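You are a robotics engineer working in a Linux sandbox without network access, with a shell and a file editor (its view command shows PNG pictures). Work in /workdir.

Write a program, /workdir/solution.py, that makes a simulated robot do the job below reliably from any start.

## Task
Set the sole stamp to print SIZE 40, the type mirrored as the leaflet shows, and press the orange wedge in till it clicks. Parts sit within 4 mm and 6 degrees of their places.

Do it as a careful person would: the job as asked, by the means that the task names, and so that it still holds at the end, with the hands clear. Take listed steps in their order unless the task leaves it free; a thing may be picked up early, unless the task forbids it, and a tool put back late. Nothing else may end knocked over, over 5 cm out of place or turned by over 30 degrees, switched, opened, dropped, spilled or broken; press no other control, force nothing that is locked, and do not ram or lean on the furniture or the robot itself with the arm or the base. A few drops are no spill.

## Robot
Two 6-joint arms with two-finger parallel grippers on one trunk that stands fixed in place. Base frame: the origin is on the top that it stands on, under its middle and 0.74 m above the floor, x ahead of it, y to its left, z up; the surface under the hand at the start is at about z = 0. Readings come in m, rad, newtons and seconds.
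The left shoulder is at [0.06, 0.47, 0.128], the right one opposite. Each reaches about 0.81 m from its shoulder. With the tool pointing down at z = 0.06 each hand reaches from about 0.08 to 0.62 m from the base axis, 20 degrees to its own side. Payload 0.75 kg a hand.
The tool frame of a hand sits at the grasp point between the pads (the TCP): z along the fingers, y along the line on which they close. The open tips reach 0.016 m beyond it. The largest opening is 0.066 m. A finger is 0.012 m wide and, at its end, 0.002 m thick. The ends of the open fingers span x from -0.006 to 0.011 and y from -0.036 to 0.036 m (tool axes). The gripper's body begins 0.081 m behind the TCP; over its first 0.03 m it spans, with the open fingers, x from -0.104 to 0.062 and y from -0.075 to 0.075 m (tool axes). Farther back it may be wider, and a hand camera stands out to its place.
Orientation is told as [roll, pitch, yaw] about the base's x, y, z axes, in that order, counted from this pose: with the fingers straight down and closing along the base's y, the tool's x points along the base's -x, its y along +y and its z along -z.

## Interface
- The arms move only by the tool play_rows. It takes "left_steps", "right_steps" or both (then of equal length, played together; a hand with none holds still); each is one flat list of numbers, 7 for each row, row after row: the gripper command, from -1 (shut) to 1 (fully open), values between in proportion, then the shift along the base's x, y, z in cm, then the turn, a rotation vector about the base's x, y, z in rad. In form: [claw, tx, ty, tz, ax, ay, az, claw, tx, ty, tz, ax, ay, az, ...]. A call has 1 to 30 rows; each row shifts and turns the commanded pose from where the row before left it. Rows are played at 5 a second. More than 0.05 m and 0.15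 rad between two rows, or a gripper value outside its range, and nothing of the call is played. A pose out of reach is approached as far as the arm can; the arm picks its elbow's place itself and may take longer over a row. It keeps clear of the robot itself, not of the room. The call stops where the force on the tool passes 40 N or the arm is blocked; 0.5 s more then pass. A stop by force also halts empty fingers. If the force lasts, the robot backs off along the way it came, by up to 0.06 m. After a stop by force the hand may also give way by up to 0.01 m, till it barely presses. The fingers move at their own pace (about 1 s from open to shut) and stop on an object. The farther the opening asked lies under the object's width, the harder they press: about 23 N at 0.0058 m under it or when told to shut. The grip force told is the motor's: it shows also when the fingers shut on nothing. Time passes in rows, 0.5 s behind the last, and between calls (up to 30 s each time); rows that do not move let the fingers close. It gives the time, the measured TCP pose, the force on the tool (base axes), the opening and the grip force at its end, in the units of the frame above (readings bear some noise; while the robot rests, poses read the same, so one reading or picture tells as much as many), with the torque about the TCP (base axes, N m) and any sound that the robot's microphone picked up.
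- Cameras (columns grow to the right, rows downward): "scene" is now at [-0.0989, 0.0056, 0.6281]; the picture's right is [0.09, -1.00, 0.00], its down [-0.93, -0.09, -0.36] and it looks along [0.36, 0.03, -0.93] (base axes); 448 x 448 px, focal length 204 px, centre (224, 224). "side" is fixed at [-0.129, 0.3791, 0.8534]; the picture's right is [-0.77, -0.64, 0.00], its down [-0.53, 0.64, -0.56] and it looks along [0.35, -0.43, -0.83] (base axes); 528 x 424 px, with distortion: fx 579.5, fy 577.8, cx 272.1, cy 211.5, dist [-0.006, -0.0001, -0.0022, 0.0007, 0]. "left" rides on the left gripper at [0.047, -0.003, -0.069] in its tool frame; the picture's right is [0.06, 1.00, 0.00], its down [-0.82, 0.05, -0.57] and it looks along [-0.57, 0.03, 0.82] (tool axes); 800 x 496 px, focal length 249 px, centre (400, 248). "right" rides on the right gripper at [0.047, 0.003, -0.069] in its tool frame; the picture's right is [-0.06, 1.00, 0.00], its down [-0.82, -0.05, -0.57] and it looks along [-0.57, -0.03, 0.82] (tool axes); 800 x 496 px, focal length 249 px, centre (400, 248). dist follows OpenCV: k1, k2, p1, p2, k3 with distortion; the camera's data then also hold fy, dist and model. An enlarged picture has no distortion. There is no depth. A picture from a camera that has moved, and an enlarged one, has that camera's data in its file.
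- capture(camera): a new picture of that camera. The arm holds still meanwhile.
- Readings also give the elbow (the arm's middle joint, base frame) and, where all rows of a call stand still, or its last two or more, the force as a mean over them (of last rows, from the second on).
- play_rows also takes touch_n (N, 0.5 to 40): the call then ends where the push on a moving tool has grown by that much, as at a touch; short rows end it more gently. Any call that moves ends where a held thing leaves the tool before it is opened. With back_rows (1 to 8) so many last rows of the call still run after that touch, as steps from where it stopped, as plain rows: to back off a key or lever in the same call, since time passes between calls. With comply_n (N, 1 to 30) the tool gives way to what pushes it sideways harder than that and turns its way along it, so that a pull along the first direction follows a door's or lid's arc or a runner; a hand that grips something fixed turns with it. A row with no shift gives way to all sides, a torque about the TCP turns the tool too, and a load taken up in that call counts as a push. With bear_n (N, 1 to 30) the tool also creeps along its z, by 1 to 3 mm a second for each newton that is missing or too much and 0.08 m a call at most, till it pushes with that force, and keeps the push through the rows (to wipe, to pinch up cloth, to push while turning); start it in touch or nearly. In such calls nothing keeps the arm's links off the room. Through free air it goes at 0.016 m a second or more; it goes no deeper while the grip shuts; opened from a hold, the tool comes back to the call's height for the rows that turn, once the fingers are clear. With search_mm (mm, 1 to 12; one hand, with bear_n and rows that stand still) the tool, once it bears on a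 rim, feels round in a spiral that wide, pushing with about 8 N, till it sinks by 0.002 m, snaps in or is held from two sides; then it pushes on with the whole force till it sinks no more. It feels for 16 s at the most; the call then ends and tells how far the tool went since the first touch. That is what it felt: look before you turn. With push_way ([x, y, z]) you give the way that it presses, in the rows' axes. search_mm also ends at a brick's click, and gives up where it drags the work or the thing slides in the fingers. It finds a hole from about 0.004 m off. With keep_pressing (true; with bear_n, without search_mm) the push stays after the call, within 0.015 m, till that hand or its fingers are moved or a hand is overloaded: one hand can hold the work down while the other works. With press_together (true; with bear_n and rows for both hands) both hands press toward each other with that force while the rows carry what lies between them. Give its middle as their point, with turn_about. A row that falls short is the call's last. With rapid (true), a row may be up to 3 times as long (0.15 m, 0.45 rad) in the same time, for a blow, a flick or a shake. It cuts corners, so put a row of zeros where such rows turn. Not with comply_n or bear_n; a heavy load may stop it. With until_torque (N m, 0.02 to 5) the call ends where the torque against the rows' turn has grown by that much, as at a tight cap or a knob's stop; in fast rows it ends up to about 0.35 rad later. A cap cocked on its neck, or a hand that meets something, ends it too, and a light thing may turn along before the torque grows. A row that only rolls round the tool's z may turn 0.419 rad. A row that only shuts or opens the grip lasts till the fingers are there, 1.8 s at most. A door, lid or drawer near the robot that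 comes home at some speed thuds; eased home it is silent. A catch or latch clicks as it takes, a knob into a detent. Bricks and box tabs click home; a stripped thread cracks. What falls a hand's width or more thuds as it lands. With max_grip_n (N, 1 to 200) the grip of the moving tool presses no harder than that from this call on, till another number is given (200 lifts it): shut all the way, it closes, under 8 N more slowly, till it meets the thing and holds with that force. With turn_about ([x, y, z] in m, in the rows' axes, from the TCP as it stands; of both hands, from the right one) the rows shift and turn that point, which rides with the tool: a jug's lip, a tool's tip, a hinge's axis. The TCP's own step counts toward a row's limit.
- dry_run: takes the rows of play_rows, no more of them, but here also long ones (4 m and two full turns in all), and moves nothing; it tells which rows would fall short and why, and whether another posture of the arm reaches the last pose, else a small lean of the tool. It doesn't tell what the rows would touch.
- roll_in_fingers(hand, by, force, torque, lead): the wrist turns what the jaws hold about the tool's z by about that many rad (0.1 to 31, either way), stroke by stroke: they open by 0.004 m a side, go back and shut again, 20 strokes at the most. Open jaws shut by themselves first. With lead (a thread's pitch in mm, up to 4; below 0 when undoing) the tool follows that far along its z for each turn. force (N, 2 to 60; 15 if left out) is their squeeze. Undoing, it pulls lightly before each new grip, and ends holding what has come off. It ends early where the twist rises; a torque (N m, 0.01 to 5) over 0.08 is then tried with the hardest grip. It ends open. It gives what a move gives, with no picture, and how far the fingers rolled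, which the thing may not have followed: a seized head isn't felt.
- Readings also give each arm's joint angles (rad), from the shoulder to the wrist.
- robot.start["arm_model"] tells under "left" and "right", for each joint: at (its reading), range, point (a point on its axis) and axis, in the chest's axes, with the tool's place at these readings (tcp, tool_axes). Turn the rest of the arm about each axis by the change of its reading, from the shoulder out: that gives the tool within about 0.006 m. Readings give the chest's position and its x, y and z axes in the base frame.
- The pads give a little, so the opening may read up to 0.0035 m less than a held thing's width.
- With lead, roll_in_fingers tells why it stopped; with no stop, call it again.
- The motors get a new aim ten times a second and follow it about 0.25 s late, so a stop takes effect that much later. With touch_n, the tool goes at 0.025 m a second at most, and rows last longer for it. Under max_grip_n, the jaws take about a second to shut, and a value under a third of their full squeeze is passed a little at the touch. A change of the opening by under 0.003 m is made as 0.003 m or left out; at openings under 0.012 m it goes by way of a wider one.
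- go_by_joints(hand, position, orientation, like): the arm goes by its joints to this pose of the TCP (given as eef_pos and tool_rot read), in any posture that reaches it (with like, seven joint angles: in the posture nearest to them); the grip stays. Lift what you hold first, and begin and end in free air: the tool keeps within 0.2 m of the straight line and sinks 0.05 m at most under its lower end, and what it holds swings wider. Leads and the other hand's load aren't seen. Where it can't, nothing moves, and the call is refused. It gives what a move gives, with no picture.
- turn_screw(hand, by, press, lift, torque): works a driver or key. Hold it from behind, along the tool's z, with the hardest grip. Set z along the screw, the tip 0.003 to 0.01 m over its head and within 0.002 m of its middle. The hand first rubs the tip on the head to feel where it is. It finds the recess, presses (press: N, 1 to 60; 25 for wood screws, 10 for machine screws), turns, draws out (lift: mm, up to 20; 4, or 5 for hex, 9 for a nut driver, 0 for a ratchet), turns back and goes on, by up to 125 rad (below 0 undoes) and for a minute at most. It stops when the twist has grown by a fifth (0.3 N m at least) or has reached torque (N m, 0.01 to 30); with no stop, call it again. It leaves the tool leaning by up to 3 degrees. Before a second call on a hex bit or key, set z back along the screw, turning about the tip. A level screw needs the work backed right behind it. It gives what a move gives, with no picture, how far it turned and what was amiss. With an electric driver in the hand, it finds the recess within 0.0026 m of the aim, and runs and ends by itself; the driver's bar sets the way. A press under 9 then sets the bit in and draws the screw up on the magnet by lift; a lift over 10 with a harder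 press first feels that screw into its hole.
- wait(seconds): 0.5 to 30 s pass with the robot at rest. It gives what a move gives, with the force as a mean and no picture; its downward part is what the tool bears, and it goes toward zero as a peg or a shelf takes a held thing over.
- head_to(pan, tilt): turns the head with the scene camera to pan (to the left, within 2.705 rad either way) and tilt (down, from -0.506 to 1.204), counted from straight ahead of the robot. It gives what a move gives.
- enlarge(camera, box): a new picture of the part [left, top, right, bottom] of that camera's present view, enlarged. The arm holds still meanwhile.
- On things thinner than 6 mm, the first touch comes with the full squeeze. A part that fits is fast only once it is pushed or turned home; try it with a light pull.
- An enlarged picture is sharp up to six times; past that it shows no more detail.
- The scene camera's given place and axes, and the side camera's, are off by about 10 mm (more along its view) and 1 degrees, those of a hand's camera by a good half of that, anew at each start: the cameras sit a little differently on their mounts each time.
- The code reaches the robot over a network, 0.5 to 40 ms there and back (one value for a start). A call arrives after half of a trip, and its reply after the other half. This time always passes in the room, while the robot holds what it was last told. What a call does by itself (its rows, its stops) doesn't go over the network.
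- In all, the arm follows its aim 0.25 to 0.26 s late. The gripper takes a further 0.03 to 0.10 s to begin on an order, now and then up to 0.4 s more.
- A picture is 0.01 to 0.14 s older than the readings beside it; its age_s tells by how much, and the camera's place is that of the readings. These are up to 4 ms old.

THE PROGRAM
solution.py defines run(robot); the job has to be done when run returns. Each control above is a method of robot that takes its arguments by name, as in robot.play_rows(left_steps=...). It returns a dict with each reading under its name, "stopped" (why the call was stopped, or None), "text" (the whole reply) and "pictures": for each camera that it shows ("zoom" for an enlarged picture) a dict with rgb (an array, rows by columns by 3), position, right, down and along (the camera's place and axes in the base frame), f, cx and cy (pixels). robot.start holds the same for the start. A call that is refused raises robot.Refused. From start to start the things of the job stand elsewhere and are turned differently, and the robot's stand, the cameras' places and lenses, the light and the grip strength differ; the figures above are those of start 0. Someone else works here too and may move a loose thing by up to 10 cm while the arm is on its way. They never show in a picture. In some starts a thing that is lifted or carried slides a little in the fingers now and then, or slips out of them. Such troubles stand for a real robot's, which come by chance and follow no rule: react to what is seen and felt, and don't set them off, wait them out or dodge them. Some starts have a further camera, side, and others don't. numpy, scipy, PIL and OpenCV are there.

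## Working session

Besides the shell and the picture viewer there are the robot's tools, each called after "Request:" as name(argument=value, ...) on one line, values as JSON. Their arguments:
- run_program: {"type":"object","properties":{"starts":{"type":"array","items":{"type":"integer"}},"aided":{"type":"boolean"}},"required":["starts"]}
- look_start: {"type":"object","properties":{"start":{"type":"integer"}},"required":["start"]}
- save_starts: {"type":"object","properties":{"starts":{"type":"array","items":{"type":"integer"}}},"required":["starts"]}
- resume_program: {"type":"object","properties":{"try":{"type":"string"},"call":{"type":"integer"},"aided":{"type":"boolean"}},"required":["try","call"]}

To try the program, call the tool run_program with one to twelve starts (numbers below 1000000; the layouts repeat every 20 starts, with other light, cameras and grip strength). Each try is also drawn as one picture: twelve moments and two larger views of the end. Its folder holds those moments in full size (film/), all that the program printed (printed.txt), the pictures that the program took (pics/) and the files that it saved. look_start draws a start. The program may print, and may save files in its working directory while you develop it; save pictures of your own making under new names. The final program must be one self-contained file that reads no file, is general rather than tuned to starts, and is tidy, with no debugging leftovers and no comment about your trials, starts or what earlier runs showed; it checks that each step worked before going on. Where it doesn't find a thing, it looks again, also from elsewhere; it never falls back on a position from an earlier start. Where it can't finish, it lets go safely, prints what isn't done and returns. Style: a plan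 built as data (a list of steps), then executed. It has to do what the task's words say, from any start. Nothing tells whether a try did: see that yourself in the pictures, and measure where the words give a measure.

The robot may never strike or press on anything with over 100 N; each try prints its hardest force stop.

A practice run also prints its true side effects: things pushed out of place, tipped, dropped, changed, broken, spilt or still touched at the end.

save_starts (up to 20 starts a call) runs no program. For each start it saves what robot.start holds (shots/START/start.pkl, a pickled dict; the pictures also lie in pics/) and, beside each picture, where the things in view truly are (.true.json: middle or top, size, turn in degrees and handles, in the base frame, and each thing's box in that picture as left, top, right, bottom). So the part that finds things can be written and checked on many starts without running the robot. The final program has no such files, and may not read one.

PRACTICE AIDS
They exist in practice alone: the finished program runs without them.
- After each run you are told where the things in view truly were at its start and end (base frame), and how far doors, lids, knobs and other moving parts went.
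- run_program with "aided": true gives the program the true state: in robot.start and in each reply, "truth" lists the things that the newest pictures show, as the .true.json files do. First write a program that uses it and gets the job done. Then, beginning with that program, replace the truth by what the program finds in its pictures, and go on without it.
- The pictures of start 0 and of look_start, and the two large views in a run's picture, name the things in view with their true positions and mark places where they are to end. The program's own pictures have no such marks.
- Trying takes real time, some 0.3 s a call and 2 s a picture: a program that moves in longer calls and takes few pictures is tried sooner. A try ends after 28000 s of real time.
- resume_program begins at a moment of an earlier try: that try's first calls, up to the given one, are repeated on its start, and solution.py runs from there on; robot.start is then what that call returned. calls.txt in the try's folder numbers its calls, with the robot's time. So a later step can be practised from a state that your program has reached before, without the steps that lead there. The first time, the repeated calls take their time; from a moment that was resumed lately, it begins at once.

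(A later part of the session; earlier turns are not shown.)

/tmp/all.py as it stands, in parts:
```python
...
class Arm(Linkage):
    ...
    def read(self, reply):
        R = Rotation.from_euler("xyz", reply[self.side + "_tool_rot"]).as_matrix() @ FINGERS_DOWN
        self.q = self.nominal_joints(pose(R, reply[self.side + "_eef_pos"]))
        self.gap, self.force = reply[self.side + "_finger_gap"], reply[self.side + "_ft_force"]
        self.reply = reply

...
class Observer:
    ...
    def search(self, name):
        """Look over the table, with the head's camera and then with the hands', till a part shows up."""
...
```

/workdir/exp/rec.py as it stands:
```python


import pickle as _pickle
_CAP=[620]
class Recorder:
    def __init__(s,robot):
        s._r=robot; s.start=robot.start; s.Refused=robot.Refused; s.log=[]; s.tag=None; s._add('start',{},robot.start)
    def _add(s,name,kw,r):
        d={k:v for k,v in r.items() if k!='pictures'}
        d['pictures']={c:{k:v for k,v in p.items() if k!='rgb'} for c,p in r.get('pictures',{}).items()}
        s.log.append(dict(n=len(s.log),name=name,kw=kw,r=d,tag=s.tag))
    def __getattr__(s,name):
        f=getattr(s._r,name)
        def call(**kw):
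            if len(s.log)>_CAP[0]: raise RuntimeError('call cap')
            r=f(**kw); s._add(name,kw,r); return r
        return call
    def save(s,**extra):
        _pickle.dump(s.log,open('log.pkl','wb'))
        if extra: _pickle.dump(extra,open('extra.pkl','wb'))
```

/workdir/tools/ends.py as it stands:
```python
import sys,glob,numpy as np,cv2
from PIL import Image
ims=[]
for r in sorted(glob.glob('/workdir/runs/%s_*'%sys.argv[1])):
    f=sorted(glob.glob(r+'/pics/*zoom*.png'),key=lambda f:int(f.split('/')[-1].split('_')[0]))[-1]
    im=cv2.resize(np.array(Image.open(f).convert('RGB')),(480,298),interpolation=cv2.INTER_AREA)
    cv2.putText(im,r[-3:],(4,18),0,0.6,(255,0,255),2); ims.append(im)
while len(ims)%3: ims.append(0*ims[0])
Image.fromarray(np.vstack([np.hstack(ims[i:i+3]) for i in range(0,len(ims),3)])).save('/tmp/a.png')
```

View /tmp/a.png

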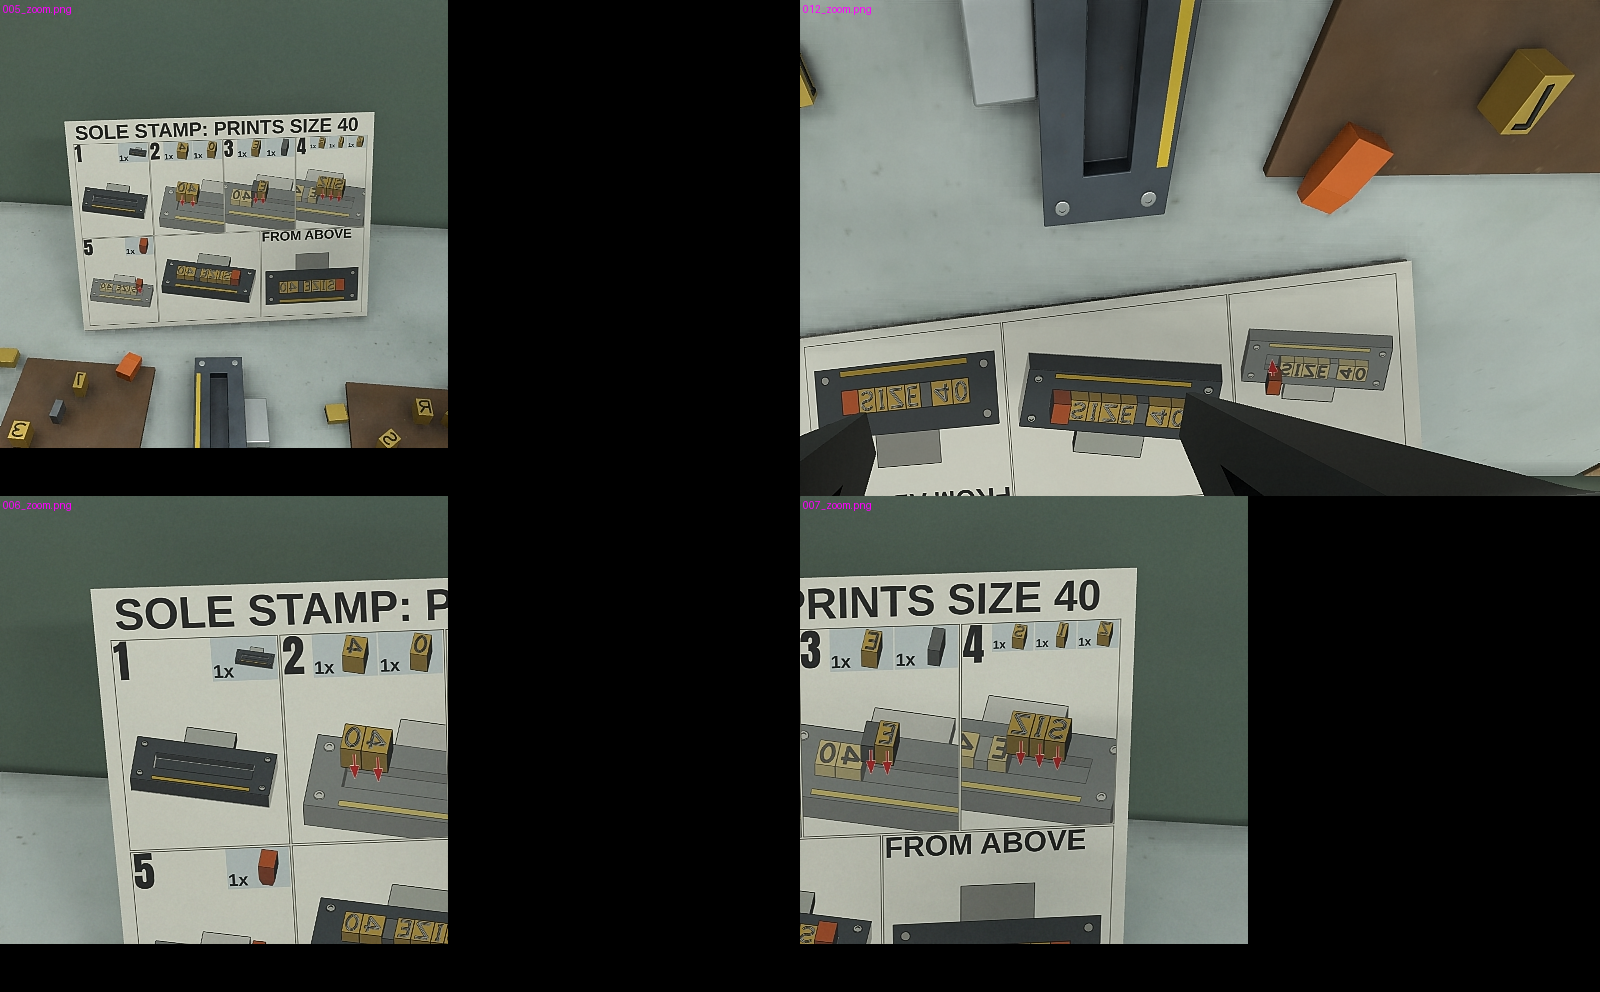

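```bash
cd /workdir && cat src/*.py > /tmp/all.py && python3 - <<'E'
import ast,re,collections
s=open('/tmp/all.py').read(); t=ast.parse(s)
names=collections.Counter(re.findall(r'[A-Za-z_]\w*',re.sub(r'""".*?"""','',s,flags=re.S)))
print([n for n,c in names.items() if c==1 and (re.search(r'(def|class) '+n+r'\b',s) or re.search(r'\b'+n+r'\b[\w, ]* = ',s))])
for f in ast.walk(t):
    if isinstance(f,ast.FunctionDef):
        used={n.id for n in ast.walk(f) if isinstance(n,ast.Name) and isinstance(n.ctx,ast.Load)}
        st={n.id for n in ast.walk(f) if isinstance(n,ast.Name) and isinstance(n.ctx,ast.Store)}|{a.arg for a in f.args.args}
        u=[x for x in st-used if x not in('_','self')]
        if u: print(f.name,u)
E
python3 -m pyflakes /tmp/all.py 2>&1 | head; grep -n "#" /tmp/all.py | grep -v -- "-----"
```

```text
['run']
lines ['eye']
lines ['eye']
camera ['q']
python3.13: No module named pyflakes
197:# A model's lines(eye) lists (start, end, outward, cue). The cue weighs the log colour channels
198:# to a value that falls outward across the edge; it is None where any step will do.
2235:            # Let go while it hangs and presses on its neighbour, a thin piece would spring back and topple.
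```

Request:
run_program(starts=[135,136,138,139,140,141,142,143,144,145,146,147])

```text
start 135: the program ran to its end; ended at 710 s after 311 calls; force stops 0; side effects: none; picture: runs/040_start135/film.png
truly, at the start (base frame, m): type holder middle [0.288, 0.064, 0.014], turned 83.0 degrees; letter z type middle [0.239, -0.288, 0.009], turned -138.0 degrees; letter s type middle [0.165, -0.119, 0.008], turned 53.0 degrees; letter e type middle [0.368, -0.181, 0.021], turned -9.0 degrees; letter i type middle [0.202, -0.217, 0.021], turned -65.0 degrees; figure four type middle [0.272, 0.4, 0.013], turned -66.0 degrees; figure nought type middle [0.234, 0.246, 0.021], turned 31.0 degrees; type spacer middle [0.314, 0.377, 0.012], turned -85.0 degrees; lock wedge middle [0.356, 0.318, 0.016], turned -162.0 degrees; letter r type middle [0.327, -0.17, 0.021], turned -90.0 degrees; figure seven type middle [0.327, 0.27, 0.021], turned -90.0 degrees; letter l type middle [0.255, -0.17, 0.021], turned -90.0 degrees; letter board middle [0.285, -0.17, 0.004], turned -90.0 degrees; stamp leaflet middle [0.551, -0.012, 0.133], turned -88.0 degrees; figure board middle [0.285, 0.27, 0.004], turned -90.0 degrees; figure three type middle [0.255, 0.324, 0.021], turned -90.0 degrees
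truly, at the end (base frame, m): type holder middle [0.288, 0.064, 0.014], turned 83.0 degrees; letter z type middle [0.304, 0.068, 0.029], turned 83.0 degrees; letter s type middle [0.307, 0.095, 0.029], turned 83.0 degrees; letter e type middle [0.302, 0.053, 0.029], turned 83.0 degrees; letter i type middle [0.305, 0.082, 0.029], turned -97.0 degrees; figure four type middle [0.299, 0.026, 0.029], turned 83.0 degrees; figure nought type middle [0.297, 0.01, 0.029], turned 83.0 degrees; type spacer middle [0.301, 0.041, 0.028], turned -97.0 degrees; lock wedge middle [0.309, 0.114, 0.033], turned -96.0 degrees; figure three type middle [0.255, 0.324, 0.021], turned -90.0 degrees; figure seven type middle [0.327, 0.27, 0.021], turned -90.0 degrees; figure board middle [0.285, 0.27, 0.004], turned -90.0 degrees; letter l type middle [0.255, -0.17, 0.021], turned -90.0 degrees; letter r type middle [0.327, -0.17, 0.021], turned -90.0 degrees; letter board middle [0.285, -0.17, 0.004], turned -90.0 degrees
Trouble: the 0 is not where it was
Done: the type is set and the wedge has clicked in.
cpu 93

start 136: the program ran to its end; ended at 614 s after 253 calls; force stops 0; side effects: none; picture: runs/040_start136/film.png
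truly, at the start (base frame, m): type holder middle [0.179, 0.055, 0.014], turned -162.0 degrees; letter z type middle [0.222, -0.085, 0.021], turned -9.0 degrees; letter s type middle [0.194, -0.217, 0.021], turned -18.0 degrees; letter e type middle [0.112, -0.063, 0.007], turned 75.0 degrees; letter i type middle [0.24, -0.211, 0.021], turned 73.0 degrees; figure four type middle [0.218, 0.385, 0.013], turned -176.0 degrees; figure nought type middle [0.13, 0.248, 0.021], turned -15.0 degrees; type spacer middle [0.102, 0.326, 0.02], turned -112.0 degrees; lock wedge middle [0.285, 0.174, 0.011], turned -6.0 degrees; stamp leaflet middle [0.453, 0.116, 0.133], turned -87.0 degrees; figure seven type middle [0.227, 0.27, 0.021], turned -90.0 degrees; letter r type middle [0.227, -0.17, 0.021], turned -90.0 degrees; figure board middle [0.185, 0.27, 0.004], turned -90.0 degrees; letter board middle [0.185, -0.17, 0.004], turned -90.0 degrees; letter l type middle [0.155, -0.17, 0.021], turned -90.0 degrees; figure three type middle [0.155, 0.324, 0.021], turned -90.0 degrees
truly, at the end (base frame, m): type holder middle [0.179, 0.055, 0.014], turned -162.0 degrees; letter z type middle [0.169, 0.068, 0.029], turned 18.0 degrees; letter s type middle [0.142, 0.059, 0.029], turned -161.0 degrees; letter e type middle [0.183, 0.073, 0.029], turned -162.0 degrees; letter i type middle [0.155, 0.063, 0.029], turned -162.0 degrees; figure four type middle [0.209, 0.081, 0.029], turned -162.0 degrees; figure nought type middle [0.225, 0.086, 0.029], turned -162.0 degrees; type spacer middle [0.195, 0.076, 0.028], turned -162.0 degrees; lock wedge middle [0.125, 0.053, 0.033], turned 18.0 degrees; figure three type middle [0.155, 0.324, 0.021], turned -90.0 degrees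; figure seven type middle [0.227, 0.27, 0.021], turned -90.0 degrees; figure board middle [0.185, 0.27, 0.004], turned -90.0 degrees; letter r type middle [0.227, -0.17, 0.021], turned -90.0 degrees; letter l type middle [0.155, -0.17, 0.021], turned -90.0 degrees; letter board middle [0.185, -0.17, 0.004], turned -90.0 degrees; stamp leaflet middle [0.453, 0.116, 0.133], turned -87.0 degrees
Done: the type is set and the wedge has clicked in.
cpu 85

start 138: the program ran to its end; ended at 720 s after 308 calls; force stops 0; side effects: none; picture: runs/040_start138/film.png
truly, at the start (base frame, m): type holder middle [0.34, 0.078, 0.014], turned -18.0 degrees; letter z type middle [0.274, -0.252, 0.021], turned 121.0 degrees; letter s type middle [0.367, -0.243, 0.021], turned -46.0 degrees; letter e type middle [0.438, -0.196, 0.007], turned 77.0 degrees; letter i type middle [0.442, -0.103, 0.011], turned 87.0 degrees; figure four type middle [0.341, 0.381, 0.013], turned -93.0 degrees; figure nought type middle [0.36, 0.217, 0.021], turned 28.0 degrees; type spacer middle [0.256, 0.312, 0.02], turned -126.0 degrees; lock wedge middle [0.237, 0.211, 0.012], turned -180.0 degrees; figure seven type middle [0.377, 0.27, 0.021], turned -90.0 degrees; letter l type middle [0.305, -0.17, 0.021], turned -90.0 degrees; letter r type middle [0.377, -0.17, 0.021], turned -90.0 degrees; figure board middle [0.335, 0.27, 0.004], turned -90.0 degrees; letter board middle [0.335, -0.17, 0.004], turned -90.0 degrees; figure three type middle [0.305, 0.324, 0.021], turned -90.0 degrees; stamp leaflet middle [0.568, 0.058, 0.133], turned -94.0 degrees
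truly, at the end (base frame, m): type holder middle [0.34, 0.078, 0.014], turned -18.0 degrees; letter z type middle [0.341, 0.062, 0.029], turned -18.0 degrees; letter s type middle [0.368, 0.053, 0.029], turned -18.0 degrees; letter e type middle [0.327, 0.066, 0.029], turned -18.0 degrees; letter i type middle [0.355, 0.057, 0.029], turned -18.0 degrees; figure four type middle [0.302, 0.075, 0.029], turned -18.0 degrees; figure nought type middle [0.285, 0.079, 0.029], turned -18.0 degrees; type spacer middle [0.315, 0.07, 0.028], turned 162.0 degrees; lock wedge middle [0.385, 0.047, 0.033], turned 162.0 degrees; figure three type middle [0.305, 0.324, 0.021], turned -90.0 degrees; figure board middle [0.335, 0.27, 0.004], turned -90.0 degrees; figure seven type middle [0.377, 0.27, 0.021], turned -90.0 degrees; letter l type middle [0.306, -0.17, 0.021], turned -90.0 degrees; letter board middle [0.336, -0.17, 0.004], turned -90.0 degrees; letter r type middle [0.378, -0.17, 0.021], turned -90.0 degrees
Done: the type is set and the wedge has clicked in.
cpu 89

start 139: the program ran to its end; ended at 600 s after 275 calls; force stops 0; side effects: none; picture: runs/040_start139/film.png
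truly, at the start (base frame, m): type holder middle [0.306, 0.044, 0.014], turned 137.0 degrees; letter z type middle [0.211, -0.202, 0.021], turned -170.0 degrees; letter s type middle [0.263, -0.212, 0.021], turned -77.0 degrees; letter e type middle [0.369, -0.187, 0.021], turned -127.0 degrees; letter i type middle [0.325, -0.131, 0.021], turned 29.0 degrees; figure four type middle [0.313, 0.321, 0.021], turned 155.0 degrees; figure nought type middle [0.369, 0.261, 0.021], turned 122.0 degrees; type spacer middle [0.203, 0.273, 0.02], turned -28.0 degrees; lock wedge middle [0.293, 0.209, 0.016], turned -67.0 degrees; letter l type middle [0.255, -0.17, 0.021], turned -90.0 degrees; letter r type middle [0.327, -0.17, 0.021], turned -90.0 degrees; figure seven type middle [0.327, 0.27, 0.021], turned -90.0 degrees; letter board middle [0.285, -0.17, 0.004], turned -90.0 degrees; figure board middle [0.285, 0.27, 0.004], turned -90.0 degrees; stamp leaflet middle [0.559, 0.085, 0.133], turned -93.0 degrees; figure three type middle [0.255, 0.324, 0.021], turned -90.0 degrees
truly, at the end (base frame, m): type holder middle [0.306, 0.044, 0.014], turned 137.0 degrees; letter z type middle [0.312, 0.059, 0.029], turned -43.0 degrees; letter s type middle [0.292, 0.078, 0.029], turned -43.0 degrees; letter e type middle [0.324, 0.048, 0.029], turned 137.0 degrees; letter i type middle [0.302, 0.069, 0.029], turned 137.0 degrees; figure four type middle [0.343, 0.03, 0.029], turned 137.0 degrees; figure nought type middle [0.355, 0.018, 0.029], turned 137.0 degrees; type spacer middle [0.332, 0.04, 0.028], turned -43.0 degrees; lock wedge middle [0.279, 0.09, 0.033], turned -45.0 degrees; figure three type middle [0.255, 0.324, 0.021], turned -90.0 degrees; figure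 seven type middle [0.327, 0.27, 0.021], turned -90.0 degrees; figure board middle [0.285, 0.27, 0.004], turned -90.0 degrees; letter l type middle [0.255, -0.17, 0.021], turned -90.0 degrees; letter r type middle [0.327, -0.17, 0.021], turned -90.0 degrees; letter board middle [0.285, -0.17, 0.004], turned -90.0 degrees
Done: the type is set and the wedge has clicked in.
cpu 78

start 140: the program ran to its end; ended at 798 s after 314 calls; force stops 0; side effects: none; picture: runs/040_start140/film.png
truly, at the start (base frame, m): type holder middle [0.247, 0.02, 0.014], turned -174.0 degrees; letter z type middle [0.318, -0.286, 0.021], turned -66.0 degrees; letter s type middle [0.232, -0.171, 0.021], turned -140.0 degrees; letter e type middle [0.269, -0.257, 0.021], turned -38.0 degrees; letter i type middle [0.273, -0.115, 0.006], turned -82.0 degrees; figure four type middle [0.272, 0.352, 0.013], turned -26.0 degrees; figure nought type middle [0.317, 0.337, 0.008], turned 158.0 degrees; type spacer middle [0.238, 0.239, 0.02], turned -95.0 degrees; lock wedge middle [0.313, 0.163, 0.016], turned -11.0 degrees; figure seven type middle [0.277, 0.22, 0.021], turned -90.0 degrees; figure board middle [0.235, 0.22, 0.004], turned -90.0 degrees; stamp leaflet middle [0.499, 0.051, 0.133], turned -81.0 degrees; letter r type middle [0.277, -0.22, 0.021], turned -90.0 degrees; figure three type middle [0.205, 0.274, 0.021], turned -90.0 degrees; letter board middle [0.235, -0.22, 0.004], turned -90.0 degrees; letter l type middle [0.205, -0.22, 0.021], turned -90.0 degrees
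truly, at the end (base frame, m): type holder middle [0.247, 0.02, 0.014], turned -174.0 degrees; letter z type middle [0.24, 0.035, 0.029], turned 6.0 degrees; letter s type middle [0.212, 0.032, 0.029], turned 7.0 degrees; letter e type middle [0.255, 0.037, 0.029], turned -174.0 degrees; letter i type middle [0.226, 0.034, 0.029], turned 6.0 degrees; figure four type middle [0.282, 0.039, 0.029], turned -174.0 degrees; figure nought type middle [0.299, 0.04, 0.029], turned -174.0 degrees; type spacer middle [0.267, 0.037, 0.028], turned 6.0 degrees; lock wedge middle [0.194, 0.03, 0.033], turned 6.0 degrees; figure three type middle [0.205, 0.274, 0.021], turned -90.0 degrees; figure seven type middle [0.277, 0.22, 0.021], turned -90.0 degrees; letter l type middle [0.205, -0.22, 0.021], turned -90.0 degrees; letter r type middle [0.277, -0.22, 0.021], turned -90.0 degrees; figure board middle [0.235, 0.22, 0.004], turned -90.0 degrees; letter board middle [0.235, -0.22, 0.004], turned -90.0 degrees; folded blue t-shirt middle [0.205, 0.788, 0.037], turned -89.0 degrees
Trouble: the views of the landmarks and of the fingers disagree
Trouble: the views of the landmarks and of the fingers disagree
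Done: the type is set and the wedge has clicked in.
cpu 101

start 141: the program ran to its end; ended at 809 s after 332 calls; force stops 0; side effects: none; picture: runs/040_start141/film.png
truly, at the start (base frame, m): type holder middle [0.268, 0.001, 0.014], turned -96.0 degrees; letter z type middle [0.2, -0.1, 0.011], turned 171.0 degrees; letter s type middle [0.16, -0.26, 0.021], turned 177.0 degrees; letter e type middle [0.219, -0.179, 0.021], turned 87.0 degrees; letter i type middle [0.325, -0.342, 0.011], turned 10.0 degrees; figure four type middle [0.198, 0.337, 0.013], turned 10.0 degrees; figure nought type middle [0.302, 0.168, 0.021], turned -45.0 degrees; type spacer middle [0.245, 0.288, 0.02], turned -89.0 degrees; lock wedge middle [0.142, 0.226, 0.014], turned -180.0 degrees; letter r type middle [0.277, -0.22, 0.021], turned -90.0 degrees; letter l type middle [0.205, -0.22, 0.021], turned -90.0 degrees; letter board middle [0.235, -0.22, 0.004], turned -90.0 degrees; stamp leaflet middle [0.471, -0.075, 0.133], turned -89.0 degrees; figure seven type middle [0.277, 0.22, 0.021], turned -90.0 degrees; figure board middle [0.235, 0.22, 0.004], turned -90.0 degrees; figure three type middle [0.205, 0.274, 0.021], turned -90.0 degrees
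truly, at the end (base frame, m): type holder middle [0.268, 0.001, 0.014], turned -96.0 degrees; letter z type middle [0.252, -0.003, 0.029], turned -96.0 degrees; letter s type middle [0.249, -0.031, 0.029], turned -96.0 degrees; letter e type middle [0.254, 0.012, 0.029], turned -96.0 degrees; letter i type middle [0.25, -0.017, 0.029], turned -96.0 degrees; figure four type middle [0.257, 0.039, 0.029], turned -96.0 degrees; figure nought type middle [0.259, 0.055, 0.029], turned 84.0 degrees; type spacer middle [0.255, 0.024, 0.028], turned -96.0 degrees; lock wedge middle [0.247, -0.049, 0.033], turned -96.0 degrees; figure three type middle [0.205, 0.274, 0.021], turned -90.0 degrees; letter l type middle [0.205, -0.22, 0.021], turned -90.0 degrees; letter r type middle [0.277, -0.22, 0.021], turned -90.0 degrees; figure seven type middle [0.277, 0.22, 0.021], turned -90.0 degrees; letter board middle [0.235, -0.22, 0.004], turned -90.0 degrees; figure board middle [0.235, 0.22, 0.004], turned -90.0 degrees; folded blue t-shirt middle [0.204, 0.788, 0.037], turned -89.0 degrees
Trouble: the right arm stopped: stopped in row 7 (right hand): the held thing left the tool; the commanded pose is now the measured one
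Done: the type is set and the wedge has clicked in.
cpu 98

start 142: the program ran to its end; ended at 620 s after 271 calls; force stops 0; side effects: none; picture: runs/040_start142/film.png
truly, at the start (base frame, m): type holder middle [0.184, 0.0, 0.014], turned 90.0 degrees; letter z type middle [0.134, -0.285, 0.009], turned -68.0 degrees; letter s type middle [0.169, -0.227, 0.021], turned 0.0 degrees; letter e type middle [0.228, -0.278, 0.021], turned -115.0 degrees; letter i type middle [0.225, -0.149, 0.021], turned -71.0 degrees; figure four type middle [0.247, 0.309, 0.021], turned -116.0 degrees; figure nought type middle [0.298, 0.251, 0.021], turned 38.0 degrees; type spacer middle [0.16, 0.263, 0.02], turned 131.0 degrees; lock wedge middle [0.173, 0.131, 0.016], turned -94.0 degrees; stamp leaflet middle [0.465, 0.102, 0.133], turned -87.0 degrees; figure seven type middle [0.277, 0.22, 0.021], turned -90.0 degrees; letter r type middle [0.277, -0.22, 0.021], turned -90.0 degrees; figure board middle [0.235, 0.22, 0.004], turned -90.0 degrees; letter l type middle [0.205, -0.22, 0.021], turned -90.0 degrees; letter board middle [0.235, -0.22, 0.004], turned -90.0 degrees; figure three type middle [0.205, 0.274, 0.021], turned -90.0 degrees
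truly, at the end (base frame, m): type holder middle [0.184, 0.0, 0.014], turned 90.0 degrees; letter z type middle [0.199, 0.006, 0.029], turned -90.0 degrees; letter s type middle [0.199, 0.034, 0.029], turned -90.0 degrees; letter e type middle [0.199, -0.01, 0.029], turned 90.0 degrees; letter i type middle [0.199, 0.02, 0.029], turned -90.0 degrees; figure four type middle [0.199, -0.036, 0.029], turned 90.0 degrees; figure nought type middle [0.199, -0.053, 0.029], turned 90.0 degrees; type spacer middle [0.199, -0.022, 0.028], turned 90.0 degrees; lock wedge middle [0.199, 0.052, 0.033], turned -90.0 degrees; figure three type middle [0.205, 0.274, 0.021], turned -90.0 degrees; letter l type middle [0.205, -0.22, 0.021], turned -90.0 degrees; letter r type middle [0.277, -0.22, 0.021], turned -90.0 degrees; figure seven type middle [0.277, 0.22, 0.021], turned -90.0 degrees; letter board middle [0.235, -0.22, 0.004], turned -90.0 degrees; figure board middle [0.235, 0.22, 0.004], turned -90.0 degrees; folded blue t-shirt middle [0.204, 0.788, 0.037], turned -89.0 degrees
Trouble: the right arm stopped: stopped in row 5 (right hand): the held thing left the tool; the commanded pose is now the measured one
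Done: the type is set and the wedge has clicked in.
cpu 87

start 143: the program ran to its end; ended at 802 s after 334 calls; force stops 0; side effects: none; picture: runs/040_start143/film.png
truly, at the start (base frame, m): type holder middle [0.194, 0.082, 0.014], turned 177.0 degrees; letter z type middle [0.165, -0.181, 0.021], turned -159.0 degrees; letter s type middle [0.344, -0.13, 0.008], turned -35.0 degrees; letter e type middle [0.177, -0.108, 0.021], turned -110.0 degrees; letter i type middle [0.161, -0.225, 0.021], turned 131.0 degrees; figure four type middle [0.191, 0.406, 0.013], turned -178.0 degrees; figure nought type middle [0.34, 0.212, 0.008], turned -52.0 degrees; type spacer middle [0.234, 0.275, 0.02], turned 178.0 degrees; lock wedge middle [0.314, 0.356, 0.011], turned 7.0 degrees; stamp leaflet middle [0.484, 0.133, 0.133], turned -91.0 degrees; letter r type middle [0.277, -0.17, 0.021], turned -90.0 degrees; letter board middle [0.235, -0.17, 0.004], turned -90.0 degrees; letter l type middle [0.205, -0.17, 0.021], turned -90.0 degrees; figure seven type middle [0.267, 0.273, 0.021], turned -83.0 degrees; figure board middle [0.225, 0.268, 0.004], turned -83.0 degrees; figure three type middle [0.189, 0.318, 0.021], turned -83.0 degrees
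truly, at the end (base frame, m): type holder middle [0.194, 0.082, 0.014], turned 177.0 degrees; letter z type middle [0.189, 0.097, 0.029], turned -3.0 degrees; letter s type middle [0.162, 0.098, 0.029], turned -2.0 degrees; letter e type middle [0.204, 0.096, 0.029], turned 177.0 degrees; letter i type middle [0.175, 0.097, 0.029], turned 177.0 degrees; figure four type middle [0.231, 0.094, 0.029], turned 177.0 degrees; figure nought type middle [0.248, 0.094, 0.029], turned -3.0 degrees; type spacer middle [0.216, 0.096, 0.028], turned 177.0 degrees; lock wedge middle [0.143, 0.099, 0.033], turned 178.0 degrees; figure three type middle [0.189, 0.318, 0.021], turned -83.0 degrees; figure seven type middle [0.267, 0.273, 0.021], turned -83.0 degrees; figure board middle [0.225, 0.268, 0.004], turned -83.0 degrees; letter l type middle [0.205, -0.17, 0.021], turned -90.0 degrees; letter r type middle [0.277, -0.17, 0.021], turned -90.0 degrees; letter board middle [0.235, -0.17, 0.004], turned -90.0 degrees; stamp leaflet middle [0.484, 0.133, 0.133], turned -91.0 degrees
Trouble: the right arm stopped: stopped in row 9 (right hand): the held thing left the tool; the commanded pose is now the measured one
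Done: the type is set and the wedge has clicked in.
cpu 104

start 144: the program ran to its end; ended at 586 s after 263 calls; force stops 0; side effects: none; picture: runs/040_start144/film.png
truly, at the start (base frame, m): type holder middle [0.317, -0.004, 0.014], turned 122.0 degrees; letter z type middle [0.452, -0.222, 0.009], turned 61.0 degrees; letter s type middle [0.416, -0.153, 0.021], turned -64.0 degrees; letter e type middle [0.302, -0.331, 0.007], turned -170.0 degrees; letter i type middle [0.286, -0.142, 0.021], turned -130.0 degrees; figure four type middle [0.305, 0.22, 0.021], turned -90.0 degrees; figure nought type middle [0.264, 0.21, 0.021], turned 61.0 degrees; type spacer middle [0.375, 0.34, 0.012], turned -44.0 degrees; lock wedge middle [0.238, 0.255, 0.012], turned -180.0 degrees; figure seven type middle [0.377, 0.22, 0.021], turned -90.0 degrees; figure board middle [0.335, 0.22, 0.004], turned -90.0 degrees; letter l type middle [0.305, -0.22, 0.021], turned -90.0 degrees; letter r type middle [0.377, -0.22, 0.021], turned -90.0 degrees; figure three type middle [0.305, 0.274, 0.021], turned -90.0 degrees; letter board middle [0.335, -0.22, 0.004], turned -90.0 degrees; stamp leaflet middle [0.591, 0.059, 0.133], turned -79.0 degrees
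truly, at the end (base frame, m): type holder middle [0.317, -0.004, 0.014], turned 122.0 degrees; letter z type middle [0.327, 0.009, 0.029], turned 122.0 degrees; letter s type middle [0.312, 0.033, 0.029], turned -58.0 degrees; letter e type middle [0.335, -0.004, 0.029], turned 122.0 degrees; letter i type middle [0.319, 0.021, 0.029], turned -58.0 degrees; figure four type middle [0.349, -0.027, 0.029], turned 122.0 degrees; figure nought type middle [0.358, -0.041, 0.029], turned 122.0 degrees; type spacer middle [0.341, -0.015, 0.028], turned -58.0 degrees; lock wedge middle [0.303, 0.048, 0.033], turned -58.0 degrees; figure three type middle [0.305, 0.274, 0.021], turned -90.0 degrees; letter l type middle [0.305, -0.22, 0.021], turned -90.0 degrees; figure board middle [0.335, 0.22, 0.004], turned -90.0 degrees; letter board middle [0.335, -0.22, 0.004], turned -90.0 degrees; letter r type middle [0.377, -0.22, 0.021], turned -90.0 degrees; figure seven type middle [0.377, 0.22, 0.021], turned -90.0 degrees; folded blue t-shirt middle [0.304, 0.788, 0.037], turned -89.0 degrees
Done: the type is set and the wedge has clicked in.
cpu 73

start 145: the program ran to its end; ended at 1142 s after 448 calls; force stops 0; side effects: none; picture: runs/040_start145/film.png
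truly, at the start (base frame, m): type holder middle [0.237, 0.006, 0.014], turned 151.0 degrees; letter z type middle [0.228, -0.187, 0.021], turned -95.0 degrees; letter s type middle [0.279, -0.297, 0.021], turned 172.0 degrees; letter e type middle [0.319, -0.201, 0.021], turned 80.0 degrees; letter i type middle [0.159, -0.18, 0.021], turned 123.0 degrees; figure four type middle [0.262, 0.348, 0.013], turned 169.0 degrees; figure nought type middle [0.307, 0.277, 0.021], turned -51.0 degrees; type spacer middle [0.171, 0.334, 0.005], turned 124.0 degrees; lock wedge middle [0.151, 0.217, 0.016], turned -152.0 degrees; letter r type middle [0.277, -0.22, 0.021], turned -90.0 degrees; letter l type middle [0.205, -0.22, 0.021], turned -90.0 degrees; letter board middle [0.235, -0.22, 0.004], turned -90.0 degrees; stamp leaflet middle [0.476, 0.106, 0.133], turned -85.0 degrees; figure seven type middle [0.277, 0.22, 0.021], turned -90.0 degrees; figure board middle [0.235, 0.22, 0.004], turned -90.0 degrees; figure three type middle [0.205, 0.274, 0.021], turned -90.0 degrees
truly, at the end (base frame, m): type holder middle [0.237, 0.005, 0.014], turned 151.0 degrees; letter z type middle [0.239, 0.021, 0.029], turned -29.0 degrees; letter s type middle [0.214, 0.035, 0.029], turned 152.0 degrees; letter e type middle [0.253, 0.014, 0.029], turned 151.0 degrees; letter i type middle [0.226, 0.029, 0.029], turned 153.0 degrees; figure four type middle [0.276, 0.001, 0.029], turned 151.0 degrees; figure nought type middle [0.291, -0.007, 0.029], turned -29.0 degrees; type spacer middle [0.263, 0.008, 0.028], turned 151.0 degrees; lock wedge middle [0.198, 0.044, 0.033], turned -29.0 degrees; figure three type middle [0.206, 0.275, 0.021], turned -90.0 degrees;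 figure seven type middle [0.278, 0.221, 0.021], turned -90.0 degrees; letter l type middle [0.205, -0.22, 0.021], turned -90.0 degrees; letter r type middle [0.277, -0.22, 0.021], turned -90.0 degrees; figure board middle [0.236, 0.221, 0.004], turned -90.0 degrees; letter board middle [0.235, -0.22, 0.004], turned -90.0 degrees; folded blue t-shirt middle [0.205, 0.788, 0.037], turned -89.0 degrees
Trouble: the left fingers do not hold their load as they should
Done: the type is set and the wedge has clicked in.
cpu 187

start 146: the program ran to its end; ended at 638 s after 276 calls; force stops 0; side effects: none; picture: runs/040_start146/film.png
truly, at the start (base frame, m): type holder middle [0.288, 0.008, 0.014], turned 84.0 degrees; letter z type middle [0.224, -0.147, 0.009], turned 2.0 degrees; letter s type middle [0.419, -0.254, 0.021], turned 34.0 degrees; letter e type middle [0.402, -0.3, 0.021], turned 148.0 degrees; letter i type middle [0.341, -0.164, 0.021], turned -93.0 degrees; figure four type middle [0.357, 0.336, 0.01], turned 144.0 degrees; figure nought type middle [0.417, 0.214, 0.021], turned 142.0 degrees; type spacer middle [0.369, 0.356, 0.012], turned 100.0 degrees; lock wedge middle [0.27, 0.205, 0.016], turned 177.0 degrees; letter l type middle [0.305, -0.22, 0.021], turned -90.0 degrees; letter r type middle [0.377, -0.22, 0.021], turned -90.0 degrees; figure seven type middle [0.377, 0.22, 0.021], turned -90.0 degrees; letter board middle [0.335, -0.22, 0.004], turned -90.0 degrees; figure board middle [0.335, 0.22, 0.004], turned -90.0 degrees; figure three type middle [0.305, 0.274, 0.021], turned -90.0 degrees; stamp leaflet middle [0.609, 0.026, 0.133], turned -88.0 degrees
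truly, at the end (base frame, m): type holder middle [0.288, 0.008, 0.014], turned 84.0 degrees; letter z type middle [0.304, 0.013, 0.029], turned 84.0 degrees; letter s type middle [0.307, 0.041, 0.029], turned -95.0 degrees; letter e type middle [0.302, -0.003, 0.029], turned 84.0 degrees; letter i type middle [0.305, 0.027, 0.029], turned -96.0 degrees; figure four type middle [0.3, -0.029, 0.029], turned 84.0 degrees; figure nought type middle [0.298, -0.046, 0.029], turned -96.0 degrees; type spacer middle [0.301, -0.015, 0.028], turned 84.0 degrees; lock wedge middle [0.308, 0.059, 0.033], turned -95.0 degrees; figure three type middle [0.305, 0.274, 0.021], turned -90.0 degrees; letter l type middle [0.305, -0.22, 0.021], turned -90.0 degrees; figure board middle [0.335, 0.22, 0.004], turned -90.0 degrees; letter board middle [0.335, -0.22, 0.004], turned -90.0 degrees; figure seven type middle [0.377, 0.22, 0.021], turned -90.0 degrees; letter r type middle [0.377, -0.22, 0.021], turned -90.0 degrees; folded blue t-shirt middle [0.304, 0.788, 0.037], turned -89.0 degrees
Trouble: the Z is not where it was
Done: the type is set and the wedge has clicked in.
cpu 83

start 147: the program ran to its end; ended at 888 s after 355 calls; force stops 0; side effects: none; picture: runs/040_start147/film.png
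truly, at the start (base frame, m): type holder middle [0.334, 0.092, 0.014], turned 178.0 degrees; letter z type middle [0.273, -0.21, 0.021], turned 1.0 degrees; letter s type middle [0.447, -0.18, 0.008], turned -27.0 degrees; letter e type middle [0.258, -0.251, 0.021], turned -101.0 degrees; letter i type middle [0.381, -0.048, 0.006], turned -3.0 degrees; figure four type middle [0.262, 0.338, 0.021], turned 13.0 degrees; figure nought type middle [0.29, 0.199, 0.021], turned -22.0 degrees; type spacer middle [0.374, 0.391, 0.012], turned 13.0 degrees; lock wedge middle [0.335, 0.208, 0.016], turned 146.0 degrees; figure seven type middle [0.377, 0.27, 0.021], turned -90.0 degrees; figure board middle [0.335, 0.27, 0.004], turned -90.0 degrees; figure three type middle [0.305, 0.324, 0.021], turned -90.0 degrees; letter l type middle [0.305, -0.17, 0.021], turned -90.0 degrees; letter r type middle [0.377, -0.17, 0.021], turned -90.0 degrees; letter board middle [0.335, -0.17, 0.004], turned -90.0 degrees; stamp leaflet middle [0.602, 0.039, 0.133], turned -93.0 degrees
truly, at the end (base frame, m): type holder middle [0.334, 0.092, 0.014], turned 178.0 degrees; letter z type middle [0.328, 0.107, 0.029], turned 178.0 degrees; letter s type middle [0.299, 0.108, 0.029], turned 179.0 degrees; letter e type middle [0.344, 0.107, 0.029], turned 178.0 degrees; letter i type middle [0.314, 0.107, 0.029], turned -2.0 degrees; figure four type middle [0.37, 0.106, 0.029], turned 178.0 degrees; figure nought type middle [0.387, 0.105, 0.029], turned -2.0 degrees; type spacer middle [0.355, 0.106, 0.028], turned 178.0 degrees; lock wedge middle [0.282, 0.109, 0.033], turned 178.0 degrees; figure three type middle [0.305, 0.324, 0.021], turned -90.0 degrees; figure board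 middle [0.335, 0.27, 0.004], turned -90.0 degrees; figure seven type middle [0.377, 0.27, 0.021], turned -90.0 degrees; letter l type middle [0.305, -0.17, 0.021], turned -90.0 degrees; letter board middle [0.335, -0.17, 0.004], turned -90.0 degrees; letter r type middle [0.377, -0.17, 0.021], turned -90.0 degrees
Trouble: the left arm stopped: stopped in row 12 (left hand): the held thing left the tool; the commanded pose is now the measured one
Done: the type is set and the wedge has clicked in.
cpu 101
```

```bash
cd /workdir; ls; ls runs | tail -30; cat tools/build.sh; wc -l src/*
```

```text
data
exp
layouts.txt
pics
runs
shots
solution.py
src
src_bak10
src_bak11
src_bak8
src_bak9
start0
tools
037_start119
037_start120
037_start121
037_start122
037_start123
038_start107
039_start124
039_start125
039_start126
039_start127
039_start128
039_start129
039_start130
039_start131
039_start132
039_start133
039_start134
039_start137
040_start135
040_start136
040_start138
040_start139
040_start140
040_start141
040_start142
040_start143
040_start144
040_start145
040_start146
040_start147
#!/bin/sh
cd /workdir; if [ -z "$1" ]; then cat src/*.py > solution.py; else cat src/*.py exp/rec.py exp/dbg.py exp/$1.py > solution.py; fi; python3 -c "import solution" && wc -l solution.py
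   193 src/a_geometry.py
   198 src/b_models.py
   240 src/c_edges.py
   257 src/d_arm.py
    75 src/e_landmarks.py
   231 src/f_pieces.py
   241 src/g_world.py
   294 src/h_planner.py
   347 src/i_looking.py
   285 src/j_job.py
    58 src/k_plan.py
  2419 total
```

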